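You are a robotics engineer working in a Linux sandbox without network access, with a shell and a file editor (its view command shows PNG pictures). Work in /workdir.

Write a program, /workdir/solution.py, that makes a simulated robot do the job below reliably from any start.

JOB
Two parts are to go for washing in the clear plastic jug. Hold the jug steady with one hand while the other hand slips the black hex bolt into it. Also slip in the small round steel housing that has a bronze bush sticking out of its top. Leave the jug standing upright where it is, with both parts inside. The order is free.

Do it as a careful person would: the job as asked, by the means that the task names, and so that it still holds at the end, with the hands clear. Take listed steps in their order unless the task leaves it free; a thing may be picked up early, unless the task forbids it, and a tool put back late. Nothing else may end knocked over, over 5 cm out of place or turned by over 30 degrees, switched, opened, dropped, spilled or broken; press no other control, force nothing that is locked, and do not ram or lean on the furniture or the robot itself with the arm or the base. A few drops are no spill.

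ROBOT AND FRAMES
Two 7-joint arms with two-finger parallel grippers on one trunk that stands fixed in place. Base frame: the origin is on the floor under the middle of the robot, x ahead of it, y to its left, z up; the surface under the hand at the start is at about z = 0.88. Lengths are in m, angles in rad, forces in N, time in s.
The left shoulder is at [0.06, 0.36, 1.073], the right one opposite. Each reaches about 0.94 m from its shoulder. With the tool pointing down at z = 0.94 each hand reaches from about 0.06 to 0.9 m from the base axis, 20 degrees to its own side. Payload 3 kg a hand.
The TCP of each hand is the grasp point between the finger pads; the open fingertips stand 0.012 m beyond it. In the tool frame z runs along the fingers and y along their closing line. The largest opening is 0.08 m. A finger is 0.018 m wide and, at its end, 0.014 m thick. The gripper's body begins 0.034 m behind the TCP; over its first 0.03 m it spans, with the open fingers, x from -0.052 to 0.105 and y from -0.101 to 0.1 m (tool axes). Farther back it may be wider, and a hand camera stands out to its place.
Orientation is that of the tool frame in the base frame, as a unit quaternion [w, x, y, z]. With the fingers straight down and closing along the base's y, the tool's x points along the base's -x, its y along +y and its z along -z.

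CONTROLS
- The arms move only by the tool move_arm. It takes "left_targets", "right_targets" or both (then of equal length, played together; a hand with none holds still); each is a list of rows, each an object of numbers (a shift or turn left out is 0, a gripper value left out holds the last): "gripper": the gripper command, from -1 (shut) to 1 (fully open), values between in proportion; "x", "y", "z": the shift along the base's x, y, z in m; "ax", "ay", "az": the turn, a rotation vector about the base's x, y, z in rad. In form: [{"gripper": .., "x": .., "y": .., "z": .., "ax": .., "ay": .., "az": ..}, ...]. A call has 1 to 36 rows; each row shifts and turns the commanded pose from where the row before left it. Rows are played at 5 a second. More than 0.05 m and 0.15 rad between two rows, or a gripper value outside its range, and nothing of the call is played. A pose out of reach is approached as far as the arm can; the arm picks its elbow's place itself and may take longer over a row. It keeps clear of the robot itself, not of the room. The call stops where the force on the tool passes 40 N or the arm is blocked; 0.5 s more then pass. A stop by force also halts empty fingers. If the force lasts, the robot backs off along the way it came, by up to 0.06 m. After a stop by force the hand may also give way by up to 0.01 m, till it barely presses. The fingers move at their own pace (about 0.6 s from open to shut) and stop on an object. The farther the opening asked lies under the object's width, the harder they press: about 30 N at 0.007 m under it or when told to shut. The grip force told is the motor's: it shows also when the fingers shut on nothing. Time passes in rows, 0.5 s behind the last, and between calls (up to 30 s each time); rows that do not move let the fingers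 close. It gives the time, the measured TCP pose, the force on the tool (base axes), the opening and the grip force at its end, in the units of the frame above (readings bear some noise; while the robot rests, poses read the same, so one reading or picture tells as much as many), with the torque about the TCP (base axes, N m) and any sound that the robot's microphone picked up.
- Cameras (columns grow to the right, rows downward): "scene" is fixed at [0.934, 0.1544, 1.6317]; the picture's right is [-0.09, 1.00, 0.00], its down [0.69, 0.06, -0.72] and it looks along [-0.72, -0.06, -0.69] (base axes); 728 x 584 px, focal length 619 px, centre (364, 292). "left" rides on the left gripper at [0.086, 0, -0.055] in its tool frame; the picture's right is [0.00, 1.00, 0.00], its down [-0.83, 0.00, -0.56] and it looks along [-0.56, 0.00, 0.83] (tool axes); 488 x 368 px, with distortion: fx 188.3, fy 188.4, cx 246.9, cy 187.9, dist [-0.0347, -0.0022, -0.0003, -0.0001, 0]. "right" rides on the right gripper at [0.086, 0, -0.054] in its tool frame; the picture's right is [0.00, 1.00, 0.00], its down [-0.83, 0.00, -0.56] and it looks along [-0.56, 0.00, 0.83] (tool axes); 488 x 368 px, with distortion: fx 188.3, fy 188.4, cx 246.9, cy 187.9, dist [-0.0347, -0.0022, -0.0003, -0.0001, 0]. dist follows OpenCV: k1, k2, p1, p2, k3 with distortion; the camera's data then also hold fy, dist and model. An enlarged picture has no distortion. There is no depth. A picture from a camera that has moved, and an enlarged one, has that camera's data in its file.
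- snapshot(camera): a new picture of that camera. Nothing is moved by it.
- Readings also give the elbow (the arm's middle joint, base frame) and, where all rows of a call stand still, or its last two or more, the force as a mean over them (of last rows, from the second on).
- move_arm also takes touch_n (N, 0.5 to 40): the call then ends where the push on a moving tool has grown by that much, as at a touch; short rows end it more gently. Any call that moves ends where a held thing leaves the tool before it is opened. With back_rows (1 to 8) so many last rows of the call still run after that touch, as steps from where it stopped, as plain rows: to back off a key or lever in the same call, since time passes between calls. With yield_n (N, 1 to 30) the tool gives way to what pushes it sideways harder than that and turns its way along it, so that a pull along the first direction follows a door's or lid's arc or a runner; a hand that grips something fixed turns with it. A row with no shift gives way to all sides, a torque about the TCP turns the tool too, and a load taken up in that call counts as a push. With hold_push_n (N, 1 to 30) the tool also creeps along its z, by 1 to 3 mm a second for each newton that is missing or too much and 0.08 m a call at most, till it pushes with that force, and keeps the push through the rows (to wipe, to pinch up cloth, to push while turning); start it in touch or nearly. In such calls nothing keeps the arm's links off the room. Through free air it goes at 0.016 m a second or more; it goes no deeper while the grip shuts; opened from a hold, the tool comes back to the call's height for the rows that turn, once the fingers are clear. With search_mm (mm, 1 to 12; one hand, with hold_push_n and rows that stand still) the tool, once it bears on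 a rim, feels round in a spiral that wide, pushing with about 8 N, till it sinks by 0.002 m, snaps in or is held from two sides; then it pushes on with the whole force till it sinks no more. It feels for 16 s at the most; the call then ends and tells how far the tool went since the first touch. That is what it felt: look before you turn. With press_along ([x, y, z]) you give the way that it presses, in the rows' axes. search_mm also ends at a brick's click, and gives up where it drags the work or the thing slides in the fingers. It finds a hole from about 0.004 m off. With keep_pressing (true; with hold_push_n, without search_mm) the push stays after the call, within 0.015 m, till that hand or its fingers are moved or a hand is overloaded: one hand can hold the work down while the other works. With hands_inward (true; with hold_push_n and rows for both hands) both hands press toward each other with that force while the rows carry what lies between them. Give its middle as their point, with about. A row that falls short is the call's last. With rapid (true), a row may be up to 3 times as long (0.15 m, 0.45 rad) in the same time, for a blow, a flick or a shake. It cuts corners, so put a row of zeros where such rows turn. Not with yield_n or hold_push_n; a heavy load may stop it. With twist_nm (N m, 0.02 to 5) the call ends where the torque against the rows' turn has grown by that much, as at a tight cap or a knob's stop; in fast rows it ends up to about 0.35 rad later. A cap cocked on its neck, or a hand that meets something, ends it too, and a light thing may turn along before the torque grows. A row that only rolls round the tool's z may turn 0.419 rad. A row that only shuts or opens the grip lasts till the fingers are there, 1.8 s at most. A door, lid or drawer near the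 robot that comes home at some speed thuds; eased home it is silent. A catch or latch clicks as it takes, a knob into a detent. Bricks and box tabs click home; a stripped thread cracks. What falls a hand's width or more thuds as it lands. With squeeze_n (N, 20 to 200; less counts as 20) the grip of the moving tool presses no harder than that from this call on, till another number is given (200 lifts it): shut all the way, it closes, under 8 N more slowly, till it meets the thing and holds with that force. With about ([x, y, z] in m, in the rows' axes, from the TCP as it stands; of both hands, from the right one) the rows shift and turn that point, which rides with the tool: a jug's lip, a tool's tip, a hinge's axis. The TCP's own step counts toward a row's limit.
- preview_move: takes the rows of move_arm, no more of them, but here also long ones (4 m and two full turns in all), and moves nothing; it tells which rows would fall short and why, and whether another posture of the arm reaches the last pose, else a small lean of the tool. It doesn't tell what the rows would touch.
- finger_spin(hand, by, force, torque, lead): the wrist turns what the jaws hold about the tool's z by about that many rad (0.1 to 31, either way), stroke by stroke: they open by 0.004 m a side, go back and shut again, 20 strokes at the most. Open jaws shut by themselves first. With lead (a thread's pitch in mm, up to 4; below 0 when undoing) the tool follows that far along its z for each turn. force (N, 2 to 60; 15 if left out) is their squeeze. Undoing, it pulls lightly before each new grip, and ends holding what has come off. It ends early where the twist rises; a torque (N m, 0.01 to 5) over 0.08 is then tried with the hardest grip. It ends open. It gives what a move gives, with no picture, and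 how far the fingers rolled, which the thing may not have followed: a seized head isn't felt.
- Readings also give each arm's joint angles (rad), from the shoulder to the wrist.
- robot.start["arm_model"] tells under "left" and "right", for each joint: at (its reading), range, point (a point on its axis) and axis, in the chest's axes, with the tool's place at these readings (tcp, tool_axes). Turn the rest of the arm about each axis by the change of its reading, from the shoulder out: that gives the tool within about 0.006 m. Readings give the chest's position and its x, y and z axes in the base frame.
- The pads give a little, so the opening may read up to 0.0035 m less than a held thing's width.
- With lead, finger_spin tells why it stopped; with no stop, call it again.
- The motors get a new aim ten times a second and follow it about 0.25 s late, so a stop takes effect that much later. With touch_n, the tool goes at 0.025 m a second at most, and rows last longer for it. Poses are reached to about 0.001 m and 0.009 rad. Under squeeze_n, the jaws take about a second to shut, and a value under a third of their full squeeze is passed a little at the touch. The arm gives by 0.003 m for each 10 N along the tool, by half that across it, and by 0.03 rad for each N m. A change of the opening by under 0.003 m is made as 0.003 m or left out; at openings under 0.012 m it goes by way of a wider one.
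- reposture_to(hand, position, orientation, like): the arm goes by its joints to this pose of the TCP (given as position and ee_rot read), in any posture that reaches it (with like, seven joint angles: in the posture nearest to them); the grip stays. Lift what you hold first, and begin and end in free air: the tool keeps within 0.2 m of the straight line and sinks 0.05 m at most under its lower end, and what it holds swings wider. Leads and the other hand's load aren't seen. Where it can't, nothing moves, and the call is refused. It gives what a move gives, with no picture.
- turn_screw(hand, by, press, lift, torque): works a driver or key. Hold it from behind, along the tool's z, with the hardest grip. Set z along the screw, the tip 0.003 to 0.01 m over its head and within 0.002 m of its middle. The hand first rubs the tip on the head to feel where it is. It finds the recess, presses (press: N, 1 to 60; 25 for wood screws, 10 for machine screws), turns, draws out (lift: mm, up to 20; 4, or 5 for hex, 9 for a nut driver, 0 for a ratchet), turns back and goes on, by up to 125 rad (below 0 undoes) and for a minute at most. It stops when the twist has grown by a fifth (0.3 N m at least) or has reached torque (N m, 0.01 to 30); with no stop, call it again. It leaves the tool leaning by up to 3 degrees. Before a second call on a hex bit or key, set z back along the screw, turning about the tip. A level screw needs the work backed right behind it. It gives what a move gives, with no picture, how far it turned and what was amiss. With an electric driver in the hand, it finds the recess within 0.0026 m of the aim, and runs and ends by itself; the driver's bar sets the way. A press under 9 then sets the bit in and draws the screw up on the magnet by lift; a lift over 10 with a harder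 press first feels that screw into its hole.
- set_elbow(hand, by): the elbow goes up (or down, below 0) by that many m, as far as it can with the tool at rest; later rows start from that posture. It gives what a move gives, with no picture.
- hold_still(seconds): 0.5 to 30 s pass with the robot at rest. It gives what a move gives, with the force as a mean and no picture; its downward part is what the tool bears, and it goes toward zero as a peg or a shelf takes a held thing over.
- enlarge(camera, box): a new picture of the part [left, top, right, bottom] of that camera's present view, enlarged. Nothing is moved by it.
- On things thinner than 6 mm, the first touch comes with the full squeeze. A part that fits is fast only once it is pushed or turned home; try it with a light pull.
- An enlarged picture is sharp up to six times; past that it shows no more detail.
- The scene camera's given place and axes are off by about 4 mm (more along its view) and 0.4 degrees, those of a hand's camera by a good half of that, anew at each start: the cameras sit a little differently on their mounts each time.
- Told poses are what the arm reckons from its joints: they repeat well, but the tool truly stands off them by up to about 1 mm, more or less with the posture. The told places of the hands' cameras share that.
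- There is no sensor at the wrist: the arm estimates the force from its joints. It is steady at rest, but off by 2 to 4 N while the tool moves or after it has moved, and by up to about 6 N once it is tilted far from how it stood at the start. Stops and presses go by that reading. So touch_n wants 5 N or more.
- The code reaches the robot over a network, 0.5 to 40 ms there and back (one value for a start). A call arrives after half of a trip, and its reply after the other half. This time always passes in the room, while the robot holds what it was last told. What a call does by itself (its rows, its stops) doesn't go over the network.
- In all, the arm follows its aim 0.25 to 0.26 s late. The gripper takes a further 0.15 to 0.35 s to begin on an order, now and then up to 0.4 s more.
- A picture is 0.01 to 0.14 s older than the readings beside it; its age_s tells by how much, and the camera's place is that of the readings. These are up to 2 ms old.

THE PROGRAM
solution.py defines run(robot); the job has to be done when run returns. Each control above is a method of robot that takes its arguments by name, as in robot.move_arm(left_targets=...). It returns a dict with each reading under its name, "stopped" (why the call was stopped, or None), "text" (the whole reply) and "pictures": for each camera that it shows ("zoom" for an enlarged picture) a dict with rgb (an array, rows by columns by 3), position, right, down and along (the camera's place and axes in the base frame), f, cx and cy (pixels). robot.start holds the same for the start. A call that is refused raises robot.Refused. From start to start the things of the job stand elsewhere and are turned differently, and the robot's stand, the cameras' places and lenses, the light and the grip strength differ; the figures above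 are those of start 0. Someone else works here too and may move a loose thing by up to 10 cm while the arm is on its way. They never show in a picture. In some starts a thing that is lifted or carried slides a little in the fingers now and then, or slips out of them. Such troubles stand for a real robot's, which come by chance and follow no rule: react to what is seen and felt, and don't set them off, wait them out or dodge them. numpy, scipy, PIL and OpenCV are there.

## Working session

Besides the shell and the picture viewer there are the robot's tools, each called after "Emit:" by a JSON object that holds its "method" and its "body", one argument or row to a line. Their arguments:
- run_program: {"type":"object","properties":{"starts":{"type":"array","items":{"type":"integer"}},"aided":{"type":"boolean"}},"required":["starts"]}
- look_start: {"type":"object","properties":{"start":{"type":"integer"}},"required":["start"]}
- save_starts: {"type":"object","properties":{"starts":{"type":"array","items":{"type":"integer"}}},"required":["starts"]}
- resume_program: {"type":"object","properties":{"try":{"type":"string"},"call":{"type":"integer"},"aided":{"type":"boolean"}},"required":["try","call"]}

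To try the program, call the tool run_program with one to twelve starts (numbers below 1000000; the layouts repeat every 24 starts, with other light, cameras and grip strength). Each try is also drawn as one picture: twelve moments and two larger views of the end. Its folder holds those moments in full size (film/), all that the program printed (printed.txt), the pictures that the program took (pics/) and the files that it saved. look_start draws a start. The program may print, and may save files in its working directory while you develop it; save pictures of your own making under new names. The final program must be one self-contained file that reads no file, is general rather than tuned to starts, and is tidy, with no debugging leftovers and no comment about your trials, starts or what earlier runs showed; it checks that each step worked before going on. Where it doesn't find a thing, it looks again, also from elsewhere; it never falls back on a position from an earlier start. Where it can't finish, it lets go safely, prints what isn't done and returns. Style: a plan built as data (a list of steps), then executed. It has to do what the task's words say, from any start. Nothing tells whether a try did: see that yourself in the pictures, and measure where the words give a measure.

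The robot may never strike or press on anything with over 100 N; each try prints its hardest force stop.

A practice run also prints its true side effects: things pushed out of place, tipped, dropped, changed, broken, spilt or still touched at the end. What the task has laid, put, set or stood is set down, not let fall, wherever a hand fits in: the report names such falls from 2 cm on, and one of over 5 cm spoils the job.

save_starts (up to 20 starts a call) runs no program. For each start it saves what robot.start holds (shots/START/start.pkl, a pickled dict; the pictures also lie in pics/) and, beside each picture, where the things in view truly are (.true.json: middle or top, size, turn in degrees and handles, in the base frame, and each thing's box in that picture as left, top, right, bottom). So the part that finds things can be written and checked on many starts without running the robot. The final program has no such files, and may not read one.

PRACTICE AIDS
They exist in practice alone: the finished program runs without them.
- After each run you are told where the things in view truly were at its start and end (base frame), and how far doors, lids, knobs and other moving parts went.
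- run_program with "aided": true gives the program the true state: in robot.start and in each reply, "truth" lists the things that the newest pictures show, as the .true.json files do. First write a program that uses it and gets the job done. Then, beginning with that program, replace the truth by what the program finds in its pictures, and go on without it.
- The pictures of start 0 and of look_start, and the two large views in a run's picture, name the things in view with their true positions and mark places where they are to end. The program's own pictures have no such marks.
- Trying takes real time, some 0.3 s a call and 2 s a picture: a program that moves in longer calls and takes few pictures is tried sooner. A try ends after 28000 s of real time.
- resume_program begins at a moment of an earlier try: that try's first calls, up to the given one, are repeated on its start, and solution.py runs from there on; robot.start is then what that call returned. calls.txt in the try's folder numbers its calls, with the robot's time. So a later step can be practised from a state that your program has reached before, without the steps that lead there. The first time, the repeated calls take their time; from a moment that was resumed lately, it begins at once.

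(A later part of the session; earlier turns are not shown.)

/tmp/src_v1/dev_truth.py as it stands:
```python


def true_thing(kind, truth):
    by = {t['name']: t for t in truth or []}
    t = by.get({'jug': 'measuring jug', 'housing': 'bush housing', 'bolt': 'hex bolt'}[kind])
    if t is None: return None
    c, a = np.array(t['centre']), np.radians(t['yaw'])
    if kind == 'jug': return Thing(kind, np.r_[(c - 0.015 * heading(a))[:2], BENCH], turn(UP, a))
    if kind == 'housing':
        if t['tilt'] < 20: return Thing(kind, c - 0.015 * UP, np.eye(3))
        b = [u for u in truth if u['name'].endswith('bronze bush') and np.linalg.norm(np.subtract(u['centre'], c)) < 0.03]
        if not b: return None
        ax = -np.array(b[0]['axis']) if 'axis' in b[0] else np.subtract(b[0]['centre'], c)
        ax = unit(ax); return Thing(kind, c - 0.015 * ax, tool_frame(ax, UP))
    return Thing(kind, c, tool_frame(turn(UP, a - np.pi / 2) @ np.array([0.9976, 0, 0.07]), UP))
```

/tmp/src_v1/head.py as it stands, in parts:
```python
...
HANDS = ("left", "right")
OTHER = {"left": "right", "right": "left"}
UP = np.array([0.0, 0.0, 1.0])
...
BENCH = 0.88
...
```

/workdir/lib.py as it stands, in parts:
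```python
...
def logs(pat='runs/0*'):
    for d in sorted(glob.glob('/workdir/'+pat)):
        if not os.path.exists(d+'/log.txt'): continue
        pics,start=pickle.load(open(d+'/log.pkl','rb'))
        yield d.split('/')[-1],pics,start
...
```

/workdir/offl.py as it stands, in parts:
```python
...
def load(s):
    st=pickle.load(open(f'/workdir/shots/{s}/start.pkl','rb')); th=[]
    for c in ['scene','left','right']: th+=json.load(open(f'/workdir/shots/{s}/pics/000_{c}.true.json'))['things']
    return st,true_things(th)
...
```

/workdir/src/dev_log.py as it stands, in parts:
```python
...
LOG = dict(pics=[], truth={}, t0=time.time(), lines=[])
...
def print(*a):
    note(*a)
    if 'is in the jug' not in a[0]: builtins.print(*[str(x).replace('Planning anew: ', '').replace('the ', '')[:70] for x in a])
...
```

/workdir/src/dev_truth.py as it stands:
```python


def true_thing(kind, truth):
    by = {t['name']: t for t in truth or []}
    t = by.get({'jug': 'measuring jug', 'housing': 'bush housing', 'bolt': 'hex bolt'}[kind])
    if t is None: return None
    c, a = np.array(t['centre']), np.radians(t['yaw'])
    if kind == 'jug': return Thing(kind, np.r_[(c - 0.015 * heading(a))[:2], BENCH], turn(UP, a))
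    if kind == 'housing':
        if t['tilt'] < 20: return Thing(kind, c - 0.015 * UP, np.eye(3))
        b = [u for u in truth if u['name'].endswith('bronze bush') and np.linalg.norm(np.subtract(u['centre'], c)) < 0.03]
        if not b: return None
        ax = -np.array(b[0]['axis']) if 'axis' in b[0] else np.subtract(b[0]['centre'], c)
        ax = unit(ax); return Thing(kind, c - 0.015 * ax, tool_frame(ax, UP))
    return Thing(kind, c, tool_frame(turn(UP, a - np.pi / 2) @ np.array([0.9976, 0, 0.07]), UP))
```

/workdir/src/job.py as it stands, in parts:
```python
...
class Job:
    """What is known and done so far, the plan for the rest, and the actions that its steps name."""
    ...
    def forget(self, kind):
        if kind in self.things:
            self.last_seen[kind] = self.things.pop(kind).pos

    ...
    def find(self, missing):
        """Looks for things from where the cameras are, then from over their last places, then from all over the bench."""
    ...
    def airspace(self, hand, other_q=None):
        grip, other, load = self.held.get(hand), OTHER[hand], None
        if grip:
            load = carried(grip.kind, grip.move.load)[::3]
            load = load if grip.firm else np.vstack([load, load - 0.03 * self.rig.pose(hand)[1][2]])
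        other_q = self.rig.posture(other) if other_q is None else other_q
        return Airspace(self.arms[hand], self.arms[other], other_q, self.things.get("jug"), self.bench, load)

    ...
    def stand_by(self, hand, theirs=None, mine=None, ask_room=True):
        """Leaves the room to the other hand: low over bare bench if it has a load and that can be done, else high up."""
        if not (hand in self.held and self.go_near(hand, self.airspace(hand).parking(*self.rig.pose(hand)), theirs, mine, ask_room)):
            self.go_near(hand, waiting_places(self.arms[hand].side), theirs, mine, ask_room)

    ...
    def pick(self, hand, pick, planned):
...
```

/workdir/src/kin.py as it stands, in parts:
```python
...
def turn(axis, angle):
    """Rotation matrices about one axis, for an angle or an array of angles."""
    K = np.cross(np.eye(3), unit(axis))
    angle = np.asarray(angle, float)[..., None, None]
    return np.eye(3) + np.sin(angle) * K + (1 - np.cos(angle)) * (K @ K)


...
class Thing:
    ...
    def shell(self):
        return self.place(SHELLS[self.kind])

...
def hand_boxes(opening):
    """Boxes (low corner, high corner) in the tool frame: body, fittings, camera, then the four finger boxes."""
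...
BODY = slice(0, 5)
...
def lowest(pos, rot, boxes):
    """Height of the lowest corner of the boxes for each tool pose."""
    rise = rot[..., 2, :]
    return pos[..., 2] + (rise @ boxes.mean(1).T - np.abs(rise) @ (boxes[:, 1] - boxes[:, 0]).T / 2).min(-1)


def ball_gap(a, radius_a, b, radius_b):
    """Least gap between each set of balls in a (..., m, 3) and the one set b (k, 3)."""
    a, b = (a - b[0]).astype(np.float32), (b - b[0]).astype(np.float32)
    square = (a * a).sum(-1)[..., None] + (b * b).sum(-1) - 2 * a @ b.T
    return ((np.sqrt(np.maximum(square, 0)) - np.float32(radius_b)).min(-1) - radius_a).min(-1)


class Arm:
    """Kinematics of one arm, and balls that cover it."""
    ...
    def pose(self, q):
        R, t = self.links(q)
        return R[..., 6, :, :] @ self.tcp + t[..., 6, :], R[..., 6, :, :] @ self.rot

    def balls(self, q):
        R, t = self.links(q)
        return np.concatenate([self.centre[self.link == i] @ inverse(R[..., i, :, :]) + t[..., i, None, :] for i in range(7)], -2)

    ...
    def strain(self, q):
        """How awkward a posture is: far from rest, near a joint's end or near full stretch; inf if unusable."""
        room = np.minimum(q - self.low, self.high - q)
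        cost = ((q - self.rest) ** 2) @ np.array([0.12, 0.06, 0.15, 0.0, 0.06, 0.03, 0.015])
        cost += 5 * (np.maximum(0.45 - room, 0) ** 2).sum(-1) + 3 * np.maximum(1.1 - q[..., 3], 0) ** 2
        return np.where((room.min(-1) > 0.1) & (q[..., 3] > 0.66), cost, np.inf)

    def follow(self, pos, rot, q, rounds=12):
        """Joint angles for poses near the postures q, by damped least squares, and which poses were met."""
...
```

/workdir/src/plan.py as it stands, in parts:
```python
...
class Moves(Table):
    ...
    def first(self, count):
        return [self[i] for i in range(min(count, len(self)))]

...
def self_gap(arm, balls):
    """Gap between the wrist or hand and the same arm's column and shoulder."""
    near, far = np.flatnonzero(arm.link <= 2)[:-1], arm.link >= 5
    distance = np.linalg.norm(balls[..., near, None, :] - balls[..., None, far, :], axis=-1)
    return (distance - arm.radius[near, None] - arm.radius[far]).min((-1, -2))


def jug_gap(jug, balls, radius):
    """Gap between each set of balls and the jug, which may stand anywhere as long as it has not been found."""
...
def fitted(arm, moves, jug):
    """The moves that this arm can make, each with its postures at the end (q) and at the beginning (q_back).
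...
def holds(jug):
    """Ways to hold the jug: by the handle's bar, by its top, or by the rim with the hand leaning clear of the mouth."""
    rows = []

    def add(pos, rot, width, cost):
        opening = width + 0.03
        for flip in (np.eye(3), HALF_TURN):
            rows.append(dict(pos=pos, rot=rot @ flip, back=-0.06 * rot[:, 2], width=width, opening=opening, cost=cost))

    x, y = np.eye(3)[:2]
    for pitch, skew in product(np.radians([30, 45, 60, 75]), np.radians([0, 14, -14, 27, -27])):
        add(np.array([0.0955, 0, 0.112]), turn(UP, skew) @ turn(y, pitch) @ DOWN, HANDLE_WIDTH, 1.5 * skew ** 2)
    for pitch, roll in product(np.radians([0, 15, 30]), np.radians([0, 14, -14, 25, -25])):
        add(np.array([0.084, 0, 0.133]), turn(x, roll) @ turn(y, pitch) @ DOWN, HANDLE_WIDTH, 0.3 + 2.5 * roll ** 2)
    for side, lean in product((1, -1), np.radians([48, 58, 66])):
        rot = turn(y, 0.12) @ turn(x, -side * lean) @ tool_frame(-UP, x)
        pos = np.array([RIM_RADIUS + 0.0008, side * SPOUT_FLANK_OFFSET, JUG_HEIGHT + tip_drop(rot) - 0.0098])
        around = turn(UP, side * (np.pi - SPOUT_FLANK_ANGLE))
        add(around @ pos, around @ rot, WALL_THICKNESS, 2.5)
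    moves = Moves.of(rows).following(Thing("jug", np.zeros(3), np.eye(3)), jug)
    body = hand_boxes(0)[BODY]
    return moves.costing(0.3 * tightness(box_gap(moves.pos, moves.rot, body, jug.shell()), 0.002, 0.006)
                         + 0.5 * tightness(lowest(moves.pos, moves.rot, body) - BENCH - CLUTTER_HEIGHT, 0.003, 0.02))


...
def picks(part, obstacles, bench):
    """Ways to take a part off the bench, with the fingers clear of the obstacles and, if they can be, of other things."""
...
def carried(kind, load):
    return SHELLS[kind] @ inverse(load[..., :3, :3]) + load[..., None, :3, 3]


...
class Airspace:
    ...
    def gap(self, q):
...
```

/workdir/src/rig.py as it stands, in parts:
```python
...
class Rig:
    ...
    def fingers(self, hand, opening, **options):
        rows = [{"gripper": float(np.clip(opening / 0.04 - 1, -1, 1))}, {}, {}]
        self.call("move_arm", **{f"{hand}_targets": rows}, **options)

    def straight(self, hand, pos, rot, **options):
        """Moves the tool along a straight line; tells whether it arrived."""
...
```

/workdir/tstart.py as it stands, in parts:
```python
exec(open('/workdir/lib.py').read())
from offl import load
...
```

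Emit:
{"method": "run_program", "body": {
  "starts": [37,45,44,46,48,49,50,51],
  "aided": true
}}

```text
start 37: the program ran to its end; ended at 298 s after 177 calls; force stops 0; side effects: none; picture: runs/017_start37/film.png
truly, at the start (base frame, m): measuring jug middle [0.751, -0.2, 0.952], turned -176.0 degrees; hex bolt middle [0.562, 0.002, 0.888], turned 89.0 degrees; bush housing middle [0.394, 0.212, 0.895], turned -22.0 degrees; scouring sponge middle [0.55, -0.325, 0.896]; oil brush middle [0.42, -0.412, 0.884], turned -98.0 degrees; left bronze bush middle [0.394, 0.212, 0.913], slid to 0.0 (shut 0.0, open 0.016); lock washer middle [0.512, 0.007, 0.883], turned -35.0 degrees; lock washer middle [0.517, 0.162, 0.883], turned 147.0 degrees; long shaft key middle [0.524, 0.348, 0.893], turned 89.0 degrees; lock washer middle [0.517, 0.134, 0.883], turned 178.0 degrees; back-up plate middle [0.672, 0.239, 0.887], turned 90.0 degrees
truly, at the end (base frame, m): measuring jug middle [0.752, -0.212, 0.952], turned 174.0 degrees; hex bolt middle [0.753, -0.24, 0.892], turned -115.0 degrees; bush housing middle [0.764, -0.201, 0.899], turned -102.0 degrees; red shop rag middle [0.582, -0.497, 0.883], its own corners [[0.655, -0.586, 0.883], [0.67, -0.429, 0.883], [0.514, -0.411, 0.886], [0.498, -0.567, 0.883]], 100% lying open; back-up plate middle [0.672, 0.239, 0.887], turned 90.0 degrees; scouring sponge middle [0.55, -0.325, 0.896]; retaining ring middle [0.696, 0.046, 0.881], turned 90.0 degrees; lock washer middle [0.517, 0.162, 0.883], turned 147.0 degrees; lock washer middle [0.517, 0.134, 0.883], turned 178.0 degrees; lock washer middle [0.515, 0.103, 0.883], turned -142.0 degrees; lock washer middle [0.514, 0.069, 0.883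], turned 75.0 degrees; check scale middle [0.863, -0.43, 0.914], turned 90.0 degrees; lock washer middle [0.514, 0.037, 0.883], turned 22.0 degrees; ink pad middle [0.72, -0.629, 0.888], turned -180.0 degrees; lock washer middle [0.512, 0.007, 0.883], turned -35.0 degrees; long shaft key middle [0.524, 0.348, 0.893], turned 89.0 degrees
truly, parts that move: left bronze bush slides from 0 (shut) to 16 (open) mm: 0 at the start, 0 to 0 on the way, 0 at the end; scale tare key slides from 0 (shut) to 2 (open) mm: -0 at the start, -0 to -0 on the way, -0 at the end; scale power key slides from 0 (shut) to 2 (open) mm: -0 at the start, -0 to -0 on the way, -0 at the end
housing has slipped from right hand.
housing has slipped from right hand.
housing has slipped from right hand.
left hand has no free way.
cpu 86 real 545 MB 482 finished True

start 45: the program ran to its end; ended at 140 s after 86 calls; force stops 0; side effects: none; picture: runs/017_start45/film.png
truly, at the start (base frame, m): measuring jug middle [0.45, -0.122, 0.952], turned 102.0 degrees; hex bolt middle [0.562, 0.052, 0.888], turned 89.0 degrees; bush housing middle [0.413, 0.191, 0.895], turned -7.0 degrees; back-up plate middle [0.672, 0.289, 0.887], turned 90.0 degrees; lock washer middle [0.517, 0.212, 0.883], turned 147.0 degrees; lock washer middle [0.517, 0.184, 0.883], turned 178.0 degrees; lock washer middle [0.514, 0.153, 0.883], turned -142.0 degrees; retaining ring middle [0.696, 0.096, 0.881], turned 90.0 degrees; long shaft key middle [0.524, 0.398, 0.893], turned 89.0 degrees; lock washer middle [0.514, 0.119, 0.883], turned 75.0 degrees; left bronze bush middle [0.413, 0.191, 0.913], slid to 0.0 (shut 0.0, open 0.016); lock washer middle [0.514, 0.087, 0.883], turned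 22.0 degrees; lock washer middle [0.512, 0.057, 0.883], turned -35.0 degrees; flanged taper bushing middle [0.678, 0.5, 0.919], turned 90.0 degrees; back-up plate middle [0.895, 0.289, 0.887], turned 90.0 degrees; scouring sponge middle [0.55, -0.275, 0.896]
truly, at the end (base frame, m): measuring jug middle [0.451, -0.119, 0.952], turned 102.0 degrees; hex bolt middle [0.445, -0.127, 0.936], turned 40.0 degrees; bush housing middle [0.446, -0.127, 0.899], turned 95.0 degrees; lock washer middle [0.517, 0.212, 0.883], turned 147.0 degrees; scouring sponge middle [0.55, -0.275, 0.896]; lock washer middle [0.517, 0.184, 0.883], turned 178.0 degrees; back-up plate middle [0.672, 0.289, 0.887], turned 90.0 degrees; lock washer middle [0.514, 0.153, 0.883], turned -142.0 degrees; red shop rag middle [0.582, -0.447, 0.883], its own corners [[0.655, -0.536, 0.883], [0.67, -0.379, 0.883], [0.514, -0.361, 0.886], [0.498, -0.517, 0.883]], 100% lying open; long shaft key middle [0.524, 0.398, 0.893], turned 89.0 degrees; lock washer middle [0.514, 0.119, 0.883], turned 75.0 degrees; check scale middle [0.863, -0.38, 0.914], turned 90.0 degrees; lock washer middle [0.514, 0.087, 0.883], turned 22.0 degrees; lock washer middle [0.512, 0.057, 0.883], turned -35.0 degrees; retaining ring middle [0.696, 0.096, 0.881], turned 90.0 degrees; oil brush middle [0.42, -0.362, 0.884], turned -98.0 degrees
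truly, parts that move: left bronze bush slides from 0 (shut) to 16 (open) mm: 0 at the start, 0 to 0 on the way, 0 at the end
left hand does not see housing in its place.
cpu 59 real 326 MB 452 finished True

start 44: the program ran to its end; ended at 149 s after 93 calls; force stops 0; side effects: none; picture: runs/017_start44/film.png
truly, at the start (base frame, m): measuring jug middle [0.513, -0.172, 0.952], turned -4.0 degrees; hex bolt middle [0.612, 0.002, 0.888], turned 89.0 degrees; bush housing middle [0.477, 0.225, 0.895], turned -30.0 degrees; left bronze bush middle [0.477, 0.225, 0.913], slid to 0.0 (shut 0.0, open 0.016); lock washer middle [0.565, 0.103, 0.883], turned -142.0 degrees; lock washer middle [0.567, 0.134, 0.883], turned 178.0 degrees; lock washer middle [0.567, 0.162, 0.883], turned 147.0 degrees; scouring sponge middle [0.6, -0.325, 0.896]; lock washer middle [0.564, 0.069, 0.883], turned 75.0 degrees; lock washer middle [0.564, 0.037, 0.883], turned 22.0 degrees; lock washer middle [0.562, 0.008, 0.883], turned -35.0 degrees
truly, at the end (base frame, m): measuring jug middle [0.513, -0.174, 0.952], turned -3.0 degrees; hex bolt middle [0.49, -0.206, 0.899], turned -152.0 degrees; bush housing middle [0.5, -0.174, 0.899], turned -60.0 degrees; scouring sponge middle [0.6, -0.325, 0.896]; lock washer middle [0.564, 0.037, 0.883], turned 22.0 degrees; lock washer middle [0.564, 0.069, 0.883], turned 75.0 degrees; lock washer middle [0.562, 0.008, 0.883], turned -35.0 degrees; lock washer middle [0.565, 0.103, 0.883], turned -142.0 degrees; lock washer middle [0.567, 0.134, 0.883], turned 178.0 degrees; lock washer middle [0.567, 0.162, 0.883], turned 147.0 degrees; red shop rag middle [0.632, -0.497, 0.883], its own corners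 [[0.705, -0.586, 0.883], [0.72, -0.429, 0.883], [0.564, -0.411, 0.886], [0.548, -0.567, 0.883]], 100% lying open; left bronze bush middle [0.5, -0.174, 0.917], slid to 0.0 (shut 0.0, open 0.016); oil brush middle [0.47, -0.412, 0.884], turned -98.0 degrees; retaining ring middle [0.746, 0.046, 0.881], turned 90.0 degrees; check scale middle [0.913, -0.43, 0.914], turned 90.0 degrees; back-up plate middle [0.722, 0.239, 0.887], turned 90.0 degrees
truly, parts that move: left bronze bush slides from 0 (shut) to 16 (open) mm: 0 at the start, 0 to 0 on the way, 0 at the end
housing has slipped from left hand.
cpu 56 real 299 MB 478 finished True

start 46: the program ran to its end; ended at 155 s after 94 calls; force stops 0; side effects: none; picture: runs/017_start46/film.png
truly, at the start (base frame, m): measuring jug middle [0.523, -0.119, 0.952], turned 5.0 degrees; hex bolt middle [0.612, 0.002, 0.888], turned 89.0 degrees; bush housing middle [0.454, 0.089, 0.895], turned 37.0 degrees; scouring sponge middle [0.6, -0.325, 0.896]; left bronze bush middle [0.454, 0.089, 0.913], slid to 0.0 (shut 0.0, open 0.016); lock washer middle [0.567, 0.161, 0.883], turned 147.0 degrees; lock washer middle [0.567, 0.133, 0.883], turned 178.0 degrees; lock washer middle [0.565, 0.103, 0.883], turned -142.0 degrees; long shaft key middle [0.574, 0.348, 0.893], turned 89.0 degrees; lock washer middle [0.564, 0.069, 0.883], turned 75.0 degrees; oil brush middle [0.47, -0.412, 0.884], turned -98.0 degrees
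truly, at the end (base frame, m): measuring jug middle [0.523, -0.12, 0.952], turned 4.0 degrees; hex bolt middle [0.513, -0.09, 0.899], turned -71.0 degrees; bush housing middle [0.505, -0.119, 0.899], turned 36.0 degrees; scouring sponge middle [0.6, -0.325, 0.896]; lock washer middle [0.567, 0.161, 0.883], turned 147.0 degrees; lock washer middle [0.567, 0.133, 0.883], turned 178.0 degrees; lock washer middle [0.565, 0.103, 0.883], turned -142.0 degrees; lock washer middle [0.564, 0.069, 0.883], turned 75.0 degrees; left bronze bush middle [0.505, -0.119, 0.917], slid to 0.0 (shut 0.0, open 0.016); lock washer middle [0.564, 0.037, 0.883], turned 22.0 degrees; lock washer middle [0.562, 0.007, 0.883], turned -35.0 degrees; back-up plate middle [0.722, 0.239, 0.887], turned 90.0 degrees; long shaft key middle [0.574, 0.348, 0.893], turned 89.0 degrees; retaining ring middle [0.746, 0.046, 0.881], turned 90.0 degrees; oil brush middle [0.47, -0.412, 0.884], turned -98.0 degrees; red shop rag middle [0.632, -0.497, 0.883], its own corners [[0.704, -0.586, 0.883], [0.72, -0.429, 0.883], [0.564, -0.412, 0.886], [0.548, -0.568, 0.883]], 100% lying open
truly, parts that move: left bronze bush slides from 0 (shut) to 16 (open) mm: 0 at the start, 0 to 0 on the way, 0 at the end
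left hand was stopped on its way.
cpu 45 real 286 MB 443 finished True

start 48: the program ran to its end; ended at 135 s after 85 calls; force stops 0; side effects: none; picture: runs/017_start48/film.png
truly, at the start (base frame, m): measuring jug middle [0.415, 0.005, 0.952], turned -175.0 degrees; hex bolt middle [0.562, 0.102, 0.888], turned 89.0 degrees; bush housing middle [0.371, 0.277, 0.895], turned -12.0 degrees; back-up plate middle [0.672, 0.339, 0.887], turned 90.0 degrees; long shaft key middle [0.524, 0.448, 0.893], turned 89.0 degrees; scouring sponge middle [0.55, -0.225, 0.896]; lock washer middle [0.512, 0.107, 0.883], turned -35.0 degrees; lock washer middle [0.517, 0.261, 0.883], turned 147.0 degrees; lock washer middle [0.517, 0.233, 0.883], turned 178.0 degrees; lock washer middle [0.514, 0.137, 0.883], turned 22.0 degrees; lock washer middle [0.515, 0.203, 0.883], turned -142.0 degrees; left bronze bush middle [0.371, 0.277, 0.913], slid to 0.0 (shut 0.0, open 0.016); lock washer middle [0.514, 0.169, 0.883], turned 75.0 degrees; flanged taper bushing middle [0.678, 0.55, 0.919], turned 90.0 degrees
truly, at the end (base frame, m): measuring jug middle [0.416, 0.004, 0.952], turned -174.0 degrees; hex bolt middle [0.427, 0.008, 0.936], turned 76.0 degrees; bush housing middle [0.428, 0.006, 0.899], turned 14.0 degrees; left bronze bush middle [0.428, 0.006, 0.917], slid to 0.0 (shut 0.0, open 0.016); long shaft key middle [0.524, 0.448, 0.893], turned 89.0 degrees; lock washer middle [0.517, 0.261, 0.883], turned 147.0 degrees; lock washer middle [0.517, 0.233, 0.883], turned 178.0 degrees; lock washer middle [0.515, 0.203, 0.883], turned -142.0 degrees; lock washer middle [0.512, 0.107, 0.883], turned -35.0 degrees; scouring sponge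 middle [0.55, -0.225, 0.896]; back-up plate middle [0.672, 0.339, 0.887], turned 90.0 degrees; lock washer middle [0.514, 0.169, 0.883], turned 75.0 degrees; lock washer middle [0.514, 0.137, 0.883], turned 22.0 degrees; flanged taper bushing middle [0.678, 0.55, 0.919], turned 90.0 degrees
truly, parts that move: left bronze bush slides from 0 (shut) to 16 (open) mm: 0 at the start, 0 to 0 on the way, 0 at the end
right hand does not see housing in its place.
cpu 53 real 286 MB 462 finished True

start 49: the program ran to its end; ended at 114 s after 75 calls; force stops 0; side effects: none; picture: runs/017_start49/film.png
truly, at the start (base frame, m): measuring jug middle [0.767, -0.138, 0.952], turned -160.0 degrees; hex bolt middle [0.562, 0.052, 0.888], turned 89.0 degrees; bush housing middle [0.408, 0.183, 0.895], turned 135.0 degrees; back-up plate middle [0.672, 0.289, 0.887], turned 90.0 degrees; long shaft key middle [0.524, 0.398, 0.893], turned 89.0 degrees; lock washer middle [0.517, 0.211, 0.883], turned 147.0 degrees; lock washer middle [0.517, 0.183, 0.883], turned 178.0 degrees; left bronze bush middle [0.408, 0.183, 0.913], slid to 0.0 (shut 0.0, open 0.016)
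truly, at the end (base frame, m): measuring jug middle [0.768, -0.139, 0.952], turned -160.0 degrees; hex bolt middle [0.791, -0.095, 0.917], turned 138.0 degrees; bush housing middle [0.78, -0.137, 0.899], turned -136.0 degrees; scouring sponge middle [0.55, -0.275, 0.896]; retaining ring middle [0.696, 0.096, 0.881], turned 90.0 degrees; red shop rag middle [0.582, -0.447, 0.883], its own corners [[0.654, -0.536, 0.883], [0.67, -0.379, 0.883], [0.514, -0.362, 0.886], [0.498, -0.518, 0.883]], 100% lying open; lock washer middle [0.512, 0.057, 0.883], turned -35.0 degrees; lock washer middle [0.514, 0.087, 0.883], turned 22.0 degrees; oil brush middle [0.42, -0.362, 0.884], turned -98.0 degrees; lock washer middle [0.514, 0.119, 0.883], turned 75.0 degrees; lock washer middle [0.515, 0.153, 0.883], turned -142.0 degrees; left bronze bush middle [0.78, -0.137, 0.917], slid to 0.0 (shut 0.0, open 0.016); lock washer middle [0.517, 0.183, 0.883], turned 178.0 degrees; oil pot middle [0.41, -0.54, 0.917], turned 90.0 degrees; lock washer middle [0.517, 0.211, 0.883], turned 147.0 degrees; back-up plate middle [0.672, 0.289, 0.887], turned 90.0 degrees
truly, parts that move: left bronze bush slides from 0 (shut) to 16 (open) mm: 0 at the start, 0 to 0 on the way, 0 at the end; scale tare key slides from 0 (shut) to 2 (open) mm: -0 at the start, -0 to -0 on the way, -0 at the end; scale power key slides from 0 (shut) to 2 (open) mm: -0 at the start, -0 to -0 on the way, -0 at the end
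cpu 38 real 251 MB 451 finished True

start 50: the program ran to its end; ended at 173 s after 106 calls; force stops 0; side effects: none; picture: runs/017_start50/film.png
truly, at the start (base frame, m): measuring jug middle [0.719, -0.045, 0.952], turned -180.0 degrees; hex bolt middle [0.562, 0.052, 0.888], turned 89.0 degrees; bush housing middle [0.421, -0.103, 0.895], turned 100.0 degrees; scouring sponge middle [0.55, -0.275, 0.896]; lock washer middle [0.517, 0.211, 0.883], turned 147.0 degrees; red shop rag middle [0.582, -0.447, 0.883], its own corners [[0.654, -0.536, 0.883], [0.67, -0.379, 0.883], [0.514, -0.362, 0.886], [0.498, -0.518, 0.883]], 100% lying open; lock washer middle [0.517, 0.183, 0.883], turned 178.0 degrees; oil brush middle [0.42, -0.362, 0.884], turned -98.0 degrees; lock washer middle [0.515, 0.153, 0.883], turned -142.0 degrees; left bronze bush middle [0.421, -0.103, 0.913], slid to 0.0 (shut 0.0, open 0.016); lock washer middle [0.514, 0.119, 0.883], turned 75.0 degrees; back-up plate middle [0.672, 0.289, 0.887], turned 90.0 degrees; long shaft key middle [0.524, 0.398, 0.893], turned 89.0 degrees; lock washer middle [0.514, 0.087, 0.883], turned 22.0 degrees
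truly, at the end (base frame, m): measuring jug middle [0.72, -0.043, 0.952], turned 178.0 degrees; hex bolt middle [0.747, -0.047, 0.936], turned 45.0 degrees; bush housing middle [0.741, -0.051, 0.899], turned 127.0 degrees; lock washer middle [0.515, 0.153, 0.883], turned -142.0 degrees; lock washer middle [0.517, 0.183, 0.883], turned 178.0 degrees; lock washer middle [0.514, 0.119, 0.883], turned 75.0 degrees; scouring sponge middle [0.55, -0.275, 0.896]; lock washer middle [0.517, 0.211, 0.883], turned 147.0 degrees; lock washer middle [0.514, 0.087, 0.883], turned 22.0 degrees; lock washer middle [0.512, 0.057, 0.883], turned -35.0 degrees; red shop rag middle [0.582, -0.447, 0.883], its own corners [[0.654, -0.536, 0.883], [0.67, -0.379, 0.883], [0.514, -0.362, 0.886], [0.498, -0.518, 0.883]], 100% lying open; retaining ring middle [0.696, 0.096, 0.881], turned 90.0 degrees; check scale middle [0.862, -0.38, 0.914], turned 90.0 degrees; back-up plate middle [0.672, 0.289, 0.887], turned 90.0 degrees; oil brush middle [0.42, -0.362, 0.884], turned -98.0 degrees; ink pad middle [0.72, -0.58, 0.888], turned 180.0 degrees
truly, parts that move: left bronze bush slides from 0 (shut) to 16 (open) mm: 0 at the start, 0 to 0 on the way, 0 at the end; scale power key slides from 0 (shut) to 2 (open) mm: -0 at the start, -0 to -0 on the way, -0 at the end
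housing is not where it was.
housing is not where it was.
cpu 55 real 334 MB 461 finished True

start 51: the program ran to its end; ended at 120 s after 77 calls; force stops 0; side effects: none; picture: runs/017_start51/film.png
truly, at the start (base frame, m): measuring jug middle [0.669, -0.044, 0.952], turned 17.0 degrees; hex bolt middle [0.612, 0.102, 0.888], turned 89.0 degrees; bush housing middle [0.428, 0.266, 0.895], turned -170.0 degrees; scouring sponge middle [0.6, -0.225, 0.896]; left bronze bush middle [0.428, 0.266, 0.913], slid to 0.0 (shut 0.0, open 0.016); oil brush middle [0.47, -0.312, 0.884], turned -98.0 degrees; red shop rag middle [0.632, -0.397, 0.883], its own corners [[0.704, -0.486, 0.883], [0.72, -0.329, 0.883], [0.564, -0.312, 0.886], [0.548, -0.468, 0.883]], 100% lying open; lock washer middle [0.567, 0.261, 0.883], turned 147.0 degrees; lock washer middle [0.567, 0.233, 0.883], turned 178.0 degrees; lock washer middle [0.565, 0.203, 0.883], turned -142.0 degrees; lock washer middle [0.564, 0.169, 0.883], turned 75.0 degrees
truly, at the end (base frame, m): measuring jug middle [0.671, -0.044, 0.952], turned 17.0 degrees; hex bolt middle [0.644, -0.025, 0.92], turned -39.0 degrees; bush housing middle [0.664, -0.041, 0.899], turned -155.0 degrees; red shop rag middle [0.632, -0.397, 0.883], its own corners [[0.704, -0.486, 0.883], [0.72, -0.329, 0.883], [0.564, -0.312, 0.886], [0.548, -0.468, 0.883]], 100% lying open; lock washer middle [0.564, 0.137, 0.883], turned 22.0 degrees; lock washer middle [0.564, 0.169, 0.883], turned 75.0 degrees; lock washer middle [0.562, 0.107, 0.883], turned -35.0 degrees; lock washer middle [0.565, 0.203, 0.883], turned -142.0 degrees; retaining ring middle [0.746, 0.146, 0.881], turned 90.0 degrees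; degreaser spray middle [0.45, -0.63, 0.992], turned 70.0 degrees; lock washer middle [0.567, 0.233, 0.883], turned 178.0 degrees; left bronze bush middle [0.664, -0.041, 0.917], slid to 0.0 (shut 0.0, open 0.016); oil pot middle [0.46, -0.49, 0.917], turned 90.0 degrees; lock washer middle [0.567, 0.261, 0.883], turned 147.0 degrees; ink pad middle [0.77, -0.53, 0.888], turned 180.0 degrees; heater yoke middle [0.864, -0.74, 1.095], turned to 0.0 degrees (shut 0.0, open 110.0)
truly, parts that move: left bronze bush slides from 0 (shut) to 16 (open) mm: 0 at the start, 0 to 0 on the way, 0 at the end; heater yoke turns from 0 (shut) to 110 (open) degrees: 0 at the start, 0 to 0 on the way, 0 at the end
cpu 37 real 262 MB 460 finished True
```

```bash
cd /workdir; grep -h "REFUSED" runs/017*/log.txt | cut -c1-620; grep -v "confirm\|see \|^     \[\|\] plan\|width\|truth hex\|REFUSED" runs/017_start37/log.txt | cut -c1-200 | sed -n 2,64p
```

```text
      REFUSED reposture_to was refused: it found no way there; nothing moved {'left': [0.524, -0.129, 0.202, 2.162, 0.023, 1.096, 0.538], 'right': [0.073, 0.508, 0.342, 1.564, 0.099, 1.545, -2.608]} {'hand': 'left', 'position': [0.497126731781098, -0.12039517000252305, 1.0964421966352673], 'orientation': [0.12607862007239598, 0.2566048122923033, 0.957662196942639, -0.03378266443118816], 'like': [0.5305957217143702, 0.1720049221814517, 0.33770639256101115, 1.8652304317369446, -0.18494524373397644, 0.8732632761492525, 0.4349627954447106]}
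      REFUSED reposture_to was refused: it found no way there; nothing moved {'left': [0.492, 0.049, 0.321, 2.115, 0.23, 0.48, -0.417], 'right': [0.073, 0.508, 0.342, 1.564, 0.099, 1.545, -2.608]} {'hand': 'left', 'position': [0.5519707278131952, 0.0022001578723221324, 1.1632340471807565], 'orientation': [0.11358169500099025, 0.39756546060407405, 0.9077296046023591, -0.07118895998550097], 'like': [0.44508465191782676, -0.0027724503485398455, 0.16029710960950774, 1.906976756664618, 0.1150074832538301, 0.9885485503181196, -0.2713745083599668]}
      truth measuring jug [0.751, -0.2, 0.952] -176.0 0 after hold_still
      truth bush housing [0.394, 0.212, 0.895] -22.0 0 after hold_still
[1s c13] stand_by left pos[0.391 0.217 0.903] z[ 0.  0. -1.] w0.049 c0.3
[30s c14] pick right pos[0.391 0.217 0.903] z[ 0.  0. -1.] w0.049 c0.3
[39s c21] take right housing pos[0.392 0.212 0.903] z[ 0.  0. -1.] w0.049 c0.3
      truth bush housing [0.394, 0.214, 0.895] -22.0 0 after move_arm
[45s c24] stand_by right pos[ 0.674 -0.203  0.992] z[ 0.86  0.05 -0.5 ] w0.022 c0.3 pos[ 0.769 -0.197  1.018] z[ 0.  0. -1.] w0.000 c0.8
      ! reposture_to call 27 stopped (right hand): the held thing left the tool; the commanded pose is now the measured one False {'left': ([0.6414, 0.4462, 1.24], 0.08, [0.5, -1.0, -3.2]), 'right': (
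Planning anew: the housing has slipped from the right hand.
[49s c27] release right
      ! move_arm call 32 stopped in row 6 (right hand): the force on the tool changed by as much as was asked; the commanded pose now lies on the row's line, as far along as the tool got False {'left'
[63s c35] find ['housing']
[64s c41] stand_by left pos[0.392 0.214 0.903] z[ 0.  0. -1.] w0.049 c0.3
[77s c42] pick right pos[0.392 0.214 0.903] z[ 0.  0. -1.] w0.049 c0.3
[82s c48] take right housing pos[0.392 0.215 0.903] z[ 0.  0. -1.] w0.049 c0.3
[89s c51] stand_by right pos[ 0.674 -0.203  0.992] z[ 0.86  0.05 -0.5 ] w0.022 c0.3 pos[ 0.769 -0.197  1.018] z[ 0.  0. -1.] w0.000 c0.8
      ! reposture_to call 52 stopped (right hand): the held thing left the tool; the commanded pose is now the measured one False {'left': ([0.6399, 0.4498, 1.2401], 0.08, [-1.0, 3.1, -1.0]), 'right':
Planning anew: the housing has slipped from the right hand.
[91s c52] release right
[96s c55] find ['housing']
[97s c61] stand_by left pos[0.423 0.114 0.903] z[ 0.  0. -1.] w0.049 c0.3
[111s c62] pick right pos[0.423 0.114 0.903] z[ 0.  0. -1.] w0.049 c0.3
[116s c68] take right housing pos[0.424 0.114 0.903] z[ 0.  0. -1.] w0.049 c0.3
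[122s c71] stand_by right pos[ 0.674 -0.203  0.992] z[ 0.86  0.05 -0.5 ] w0.022 c0.3 pos[ 0.769 -0.197  1.018] z[ 0.  0. -1.] w0.000 c0.8
      ! reposture_to call 72 stopped (right hand): the held thing left the tool; the commanded pose is now the measured one False {'left': ([0.6401, 0.4491, 1.2401], 0.08, [-1.3, 2.3, -1.9]), 'right':
Planning anew: the housing has slipped from the right hand.
[124s c72] release right
[130s c75] find ['housing']
[131s c81] stand_by right pos[ 0.674 -0.203  0.992] z[ 0.75  0.44 -0.5 ] w0.022 c1.2 pos[ 0.441 -0.005  0.906] z[-0.43 -0.25 -0.87] w0.049 c1.7
[148s c83] hold left pos[ 0.674 -0.203  0.992] z[ 0.75  0.44 -0.5 ] w0.022 c1.2
[161s c93] take left jug pos[ 0.67  -0.205  0.992] z[ 0.75  0.44 -0.5 ] w0.022 c1.2
      truth measuring jug [0.751, -0.211, 0.953] 177.0 0 after move_arm
[167s c95] pick right pos[ 0.441 -0.005  0.906] z[-0.43 -0.25 -0.87] w0.049 c1.7
[177s c102] take right housing pos[ 0.448 -0.003  0.906] z[-0.43 -0.25 -0.87] w0.049 c1.7
[185s c105] slip_in right
      truth measuring jug [0.751, -0.213, 0.953] 175.0 0 after move_arm
      ! move_arm call 112 None heard: thud {'left': ([0.6702, -0.2061, 0.9915], 0.0199, [-2.0, 1.5, 0.7]), 'right': ([0.7637, -0.1962, 1.0367], 0.0587, [-0.3, 1.3, -1.0])}
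     filled True
[196s c114] stand_by right
[204s c118] stand_by left pos[0.56  0.009 0.894] z[ 0.  0. -1.] w0.012 c0.3
[217s c126] pick right pos[0.56  0.009 0.894] z[ 0.  0. -1.] w0.012 c0.3
[226s c133] take right bolt pos[0.558 0.004 0.894] z[-0. -0. -1.] w0.012 c0.3
[232s c136] stand_by right pos[ 0.674 -0.203  0.992] z[ 0.75  0.44 -0.5 ] w0.022 c1.2 pos[ 0.78  -0.2    1.007] z[ 0.  0. -1.] w0.000 c0.7
[236s c138] hold left pos[ 0.674 -0.203  0.992] z[ 0.75  0.44 -0.5 ] w0.022 c1.2
[237s c141] stand_by right pos[ 0.67  -0.205  0.992] z[ 0.75  0.44 -0.5 ] w0.022 c1.2
Planning anew: the left hand has no free way.
[240s c142] stand_by right pos[ 0.67  -0.205  0.992] z[ 0.46 -0.2  -0.87] w0.022 c0.5 pos[ 0.767 -0.201  1.007] z[-0.18  0.18 -0.97] w0.000 c0.6
[251s c147] hold left pos[ 0.67  -0.205  0.992] z[ 0.46 -0.2  -0.87] w0.022 c0.5
[263s c156] take left jug pos[ 0.673 -0.204  0.992] z[ 0.42 -0.27 -0.87] w0.022 c0.5
[268s c158] slip_in right
     filled True
[289s c170] clear_hands
[289s c170] stand_by right
[295s c174] stand_by left
[298s c176] inspect
The housing is in the jug.
The bolt is in the jug.
```

```bash
cd /workdir; export OMP_NUM_THREADS=1 OPENBLAS_NUM_THREADS=1; cat > /tmp/a.py <<'E'
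exec(open('/workdir/lib.py').read())
import ast,re
for name,pics,st in logs('runs/01[7-9]*'):
    arms={h:Arm(st,h) for h in HANDS}
    for l in open(f'/workdir/runs/{name}/log.txt'):
        if 'REFUSED' not in l: continue
        i=l.index('{'); j=l.index('}')+1; q=ast.literal_eval(l[i:j]); a=ast.literal_eval(l[j:].strip())
        h=a['hand']; o=OTHER[h]; A,B=arms[h],arms[o]; Q=np.linspace(q[h],a['like'],6)
        print(name,h,ball_gap(A.balls(Q),A.radius,B.balls(np.array(q[o])),B.radius).round(3),self_gap(A,A.balls(Q)).round(3),A.pose(Q)[0][[0,-1]].round(3).tolist(),B.pose(np.array(q[o]))[0].round(3))
        d=np.linalg.norm(A.balls(Q[-1])[:,None]-B.balls(np.array(q[o])),axis=-1)-A.radius[:,None]-B.radius; i,j=np.unravel_index(d.argmin(),d.shape); print('  balls',i,j,A.link[i],B.link[j],A.arm_balls)
E
python3 /tmp/a.py; grep -v "confirm\|see \|^     \[\|\] plan\|width\|truth hex" runs/017_start46/log.txt | cut -c1-160 | sed -n 2,64p
```

```text
017_start46 left [0.138 0.116 0.098 0.075 0.057 0.043] [0.334 0.342 0.349 0.355 0.362 0.368] [[0.441, 0.018, 1.092], [0.497, -0.12, 1.096]] [ 0.595 -0.113  0.992]
  balls 39 18 6 5 26
017_start46 left [0.041 0.044 0.046 0.048 0.059 0.077] [0.339 0.344 0.349 0.354 0.358 0.363] [[0.497, -0.106, 1.1], [0.552, 0.002, 1.163]] [ 0.595 -0.113  0.992]
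  balls 39 18 6 5 26
      truth measuring jug [0.523, -0.119, 0.952] 5.0 0 after hold_still
      truth bush housing [0.454, 0.089, 0.895] 37.0 0 after hold_still
[1s c13] stand_by left pos[ 0.597 -0.112  0.992] z[-0.49  0.08 -0.87] w0.022 c0.3 pos[0.449 0.088 0.905] z[ 0.22 -0.13 -0.97] w0.049 c0.4
[33s c14] hold right pos[ 0.597 -0.112  0.992] z[-0.49  0.08 -0.87] w0.022 c0.3
[44s c22] take right jug pos[ 0.595 -0.111  0.992] z[-0.5   0.07 -0.87] w0.022 c0.3
[49s c24] pick left pos[0.449 0.088 0.905] z[ 0.22 -0.13 -0.97] w0.049 c0.4
[56s c31] take left housing pos[0.453 0.087 0.905] z[ 0.22 -0.13 -0.97] w0.049 c0.4
[63s c34] slip_in left
      ! move_arm call 41 None heard: thud {'left': ([0.5034, -0.1195, 1.0273], 0.0588, [0.3, 0.5, -1.0]), 'right': ([0.5953, -0.1113, 0.9924], 0.0216, [-0.4, -0
     filled True
[74s c43] stand_by left
[80s c46] stand_by right pos[0.607 0.002 0.896] z[-0.25 -0.06 -0.97] w0.012 c1.1
[84s c48] pick left pos[0.607 0.002 0.896] z[-0.25 -0.06 -0.97] w0.012 c1.1
[92s c55] take left bolt pos[ 0.61  -0.001  0.896] z[-0.25 -0.06 -0.97] w0.012 c1.1
[100s c58] stand_by left pos[ 0.597 -0.112  0.992] z[-0.49  0.08 -0.87] w0.022 c0.3 pos[ 0.5   -0.117  1.007] z[ 0.18 -0.18 -0.97] w0.000 c0.4
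[110s c64] hold right pos[ 0.597 -0.112  0.992] z[-0.49  0.08 -0.87] w0.022 c0.3
[120s c72] take right jug pos[ 0.595 -0.112  0.992] z[-0.49  0.07 -0.87] w0.022 c0.3
[125s c74] slip_in left
      REFUSED reposture_to was refused: it found no way there; nothing moved {'left': [0.524, -0.129, 0.202, 2.162, 0.023, 1.096, 0.538], 'right': [0.073, 0.508
Planning anew: the left hand was stopped on its way.
[131s c77] slip_in left
     filled True
[144s c85] clear_hands
[144s c85] stand_by left
      REFUSED reposture_to was refused: it found no way there; nothing moved {'left': [0.492, 0.049, 0.321, 2.115, 0.23, 0.48, -0.417], 'right': [0.073, 0.508, 
[152s c89] stand_by right
[155s c91] inspect
The housing is in the jug.
The bolt is in the jug.
```

View /workdir/runs/017_start46/film.png

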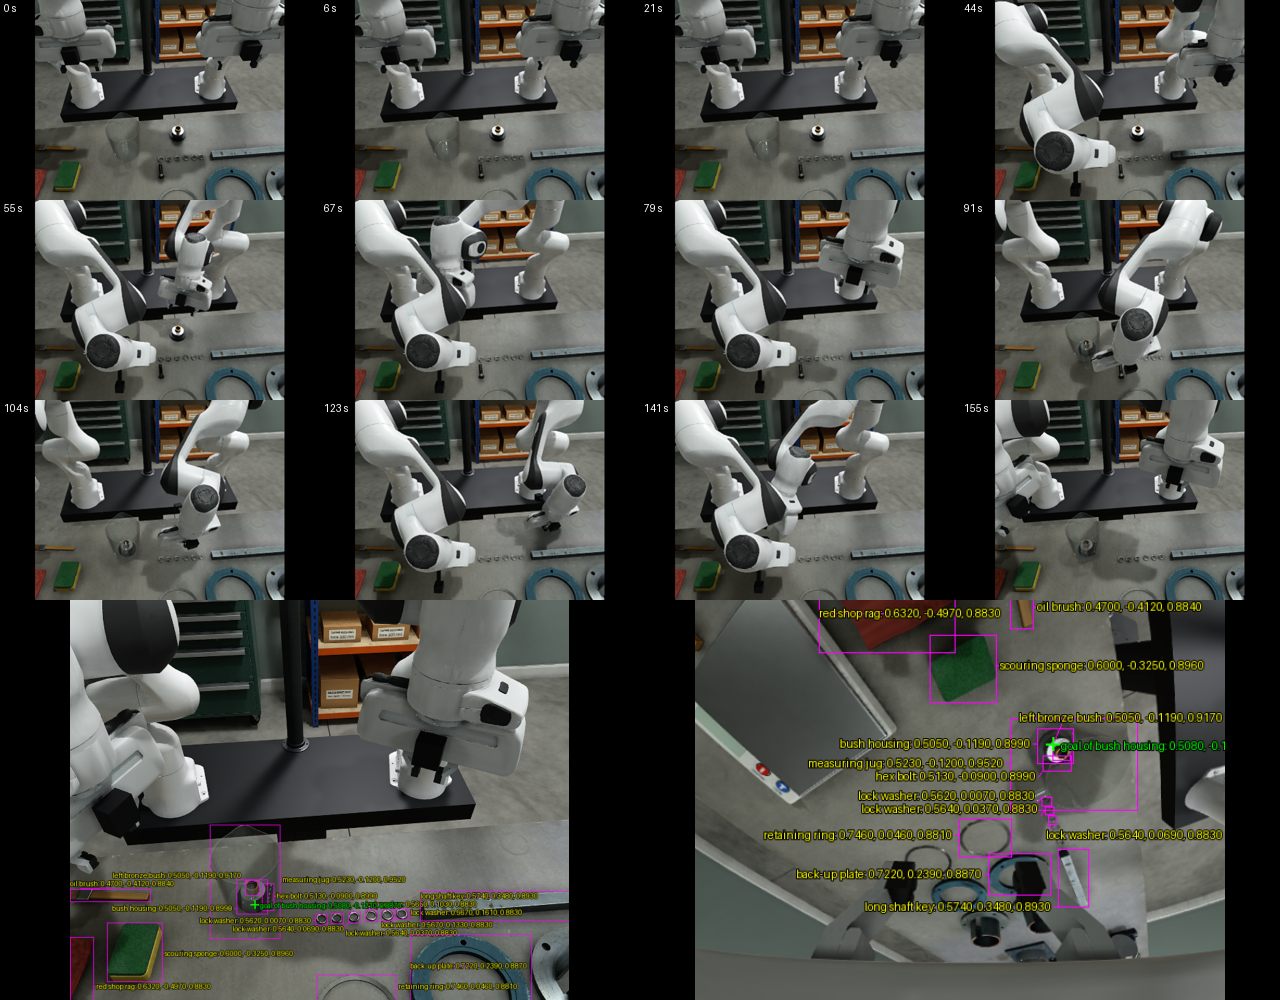

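```bash
cd /workdir; python3 - <<'E'
def sub(f,a,b):
    s=open('src/'+f).read(); assert s.count(a)==1,(f,a,s.count(a)); open('src/'+f,'w').write(s.replace(a,b))
sub('plan.py','HANDLE_WIDTH, 1.5 * skew ** 2)','HANDLE_WIDTH, 4 * skew ** 2)')
sub('plan.py','0.3 + 2.5 * roll ** 2)','0.3 + 5 * roll ** 2)')
E
cat > src/dev_stage.py <<'E'


def stage_once(job, target):
    """lay the housing over so that its axis has this z"""
    part, jug = job.things['housing'], job.things['jug']
    hand = 'left' if part.pos[1] > jug.pos[1] else 'right'; arm = job.arms[hand]; y = np.eye(3)[1]
    P = fitted(arm, picks(part, np.vstack([jug.shell(), job.things['bolt'].shell()]), job.bench), jug)
    best = None
    for p in P.first(400):
        for d in np.radians(np.arange(-100, 101, 4)):
            R = p.rot @ turn(y, d)
            if abs(np.arccos(np.clip((R @ p.load[:3, 2])[2], -1, 1)) - target) > 0.08: continue
            pts = carried('housing', p.load) @ R.T; pos = np.r_[max(p.pos[0], job.bench.edge + 0.08), p.pos[1], BENCH + 0.003 - pts[:, 2].min()]
            if lowest(pos, R, hand_boxes(0.08)[BODY]) < BENCH + 0.015 or lowest(pos, R, hand_boxes(0.08)) < BENCH + 0.002: continue
            q = p.q; ok = True
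            for k in (0.25, 0.5, 0.75, 1):
                q, met = arm.follow(pos + UP * 0.03, p.rot @ turn(y, d * k), q); ok &= bool(met)
            if ok and np.isfinite(arm.strain(q)) and job.airspace(hand).gap(q[None])[0] > -0.06 and jug_gap(jug, arm.balls(q), arm.radius) > 0.02:
                best = (p, pos, R); break
        if best: break
    if not best: builtins.print('no staging', target); return False
    p, pos, R = best
    job.stand_by(OTHER[hand], p); job.pick(hand, p, part)
    job.rig.straight(hand, pos + UP * 0.03, R); job.rig.straight(hand, pos, R, touch_n=9); job.rig.fingers(hand, 0.08); del job.held[hand]
    job.rig.straight(hand, pos - 0.05 * R[:, 2] + 0.07 * UP, R); job.forget('housing'); job.stand_by(hand); job.find(['housing'])
    builtins.print('staged', job.things['housing'].pos.round(3), job.things['housing'].rot[:, 2].round(2))
    return True
_plan = Job.plan
def plan(self):
    LOG['job'] = self
    if len(self.things) == 3 and not LOG.get('staged'):
        LOG['staged'] = True
        if stage_once(self, 1.45) and FLIP(self): stage_once(self, 2.95)
    return _plan(self)
Job.plan = plan
FLIP = lambda job: int(job.things['jug'].pos[0] * 1e5) % 2 == 0
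E
cat > mk.sh <<'E'
#!/bin/bash
cd /workdir/src; F="head.py kin.py plan.py see.py rig.py job.py"
case $1 in log) F="$F dev_truth.py dev_log.py";; stage) F="$F dev_truth.py dev_log.py dev_stage.py";; esac
cat $F > ../solution.py; python3 -m py_compile ../solution.py && wc -l ../solution.py
E
./mk.sh stage
```

```text
1840 ../solution.py
```

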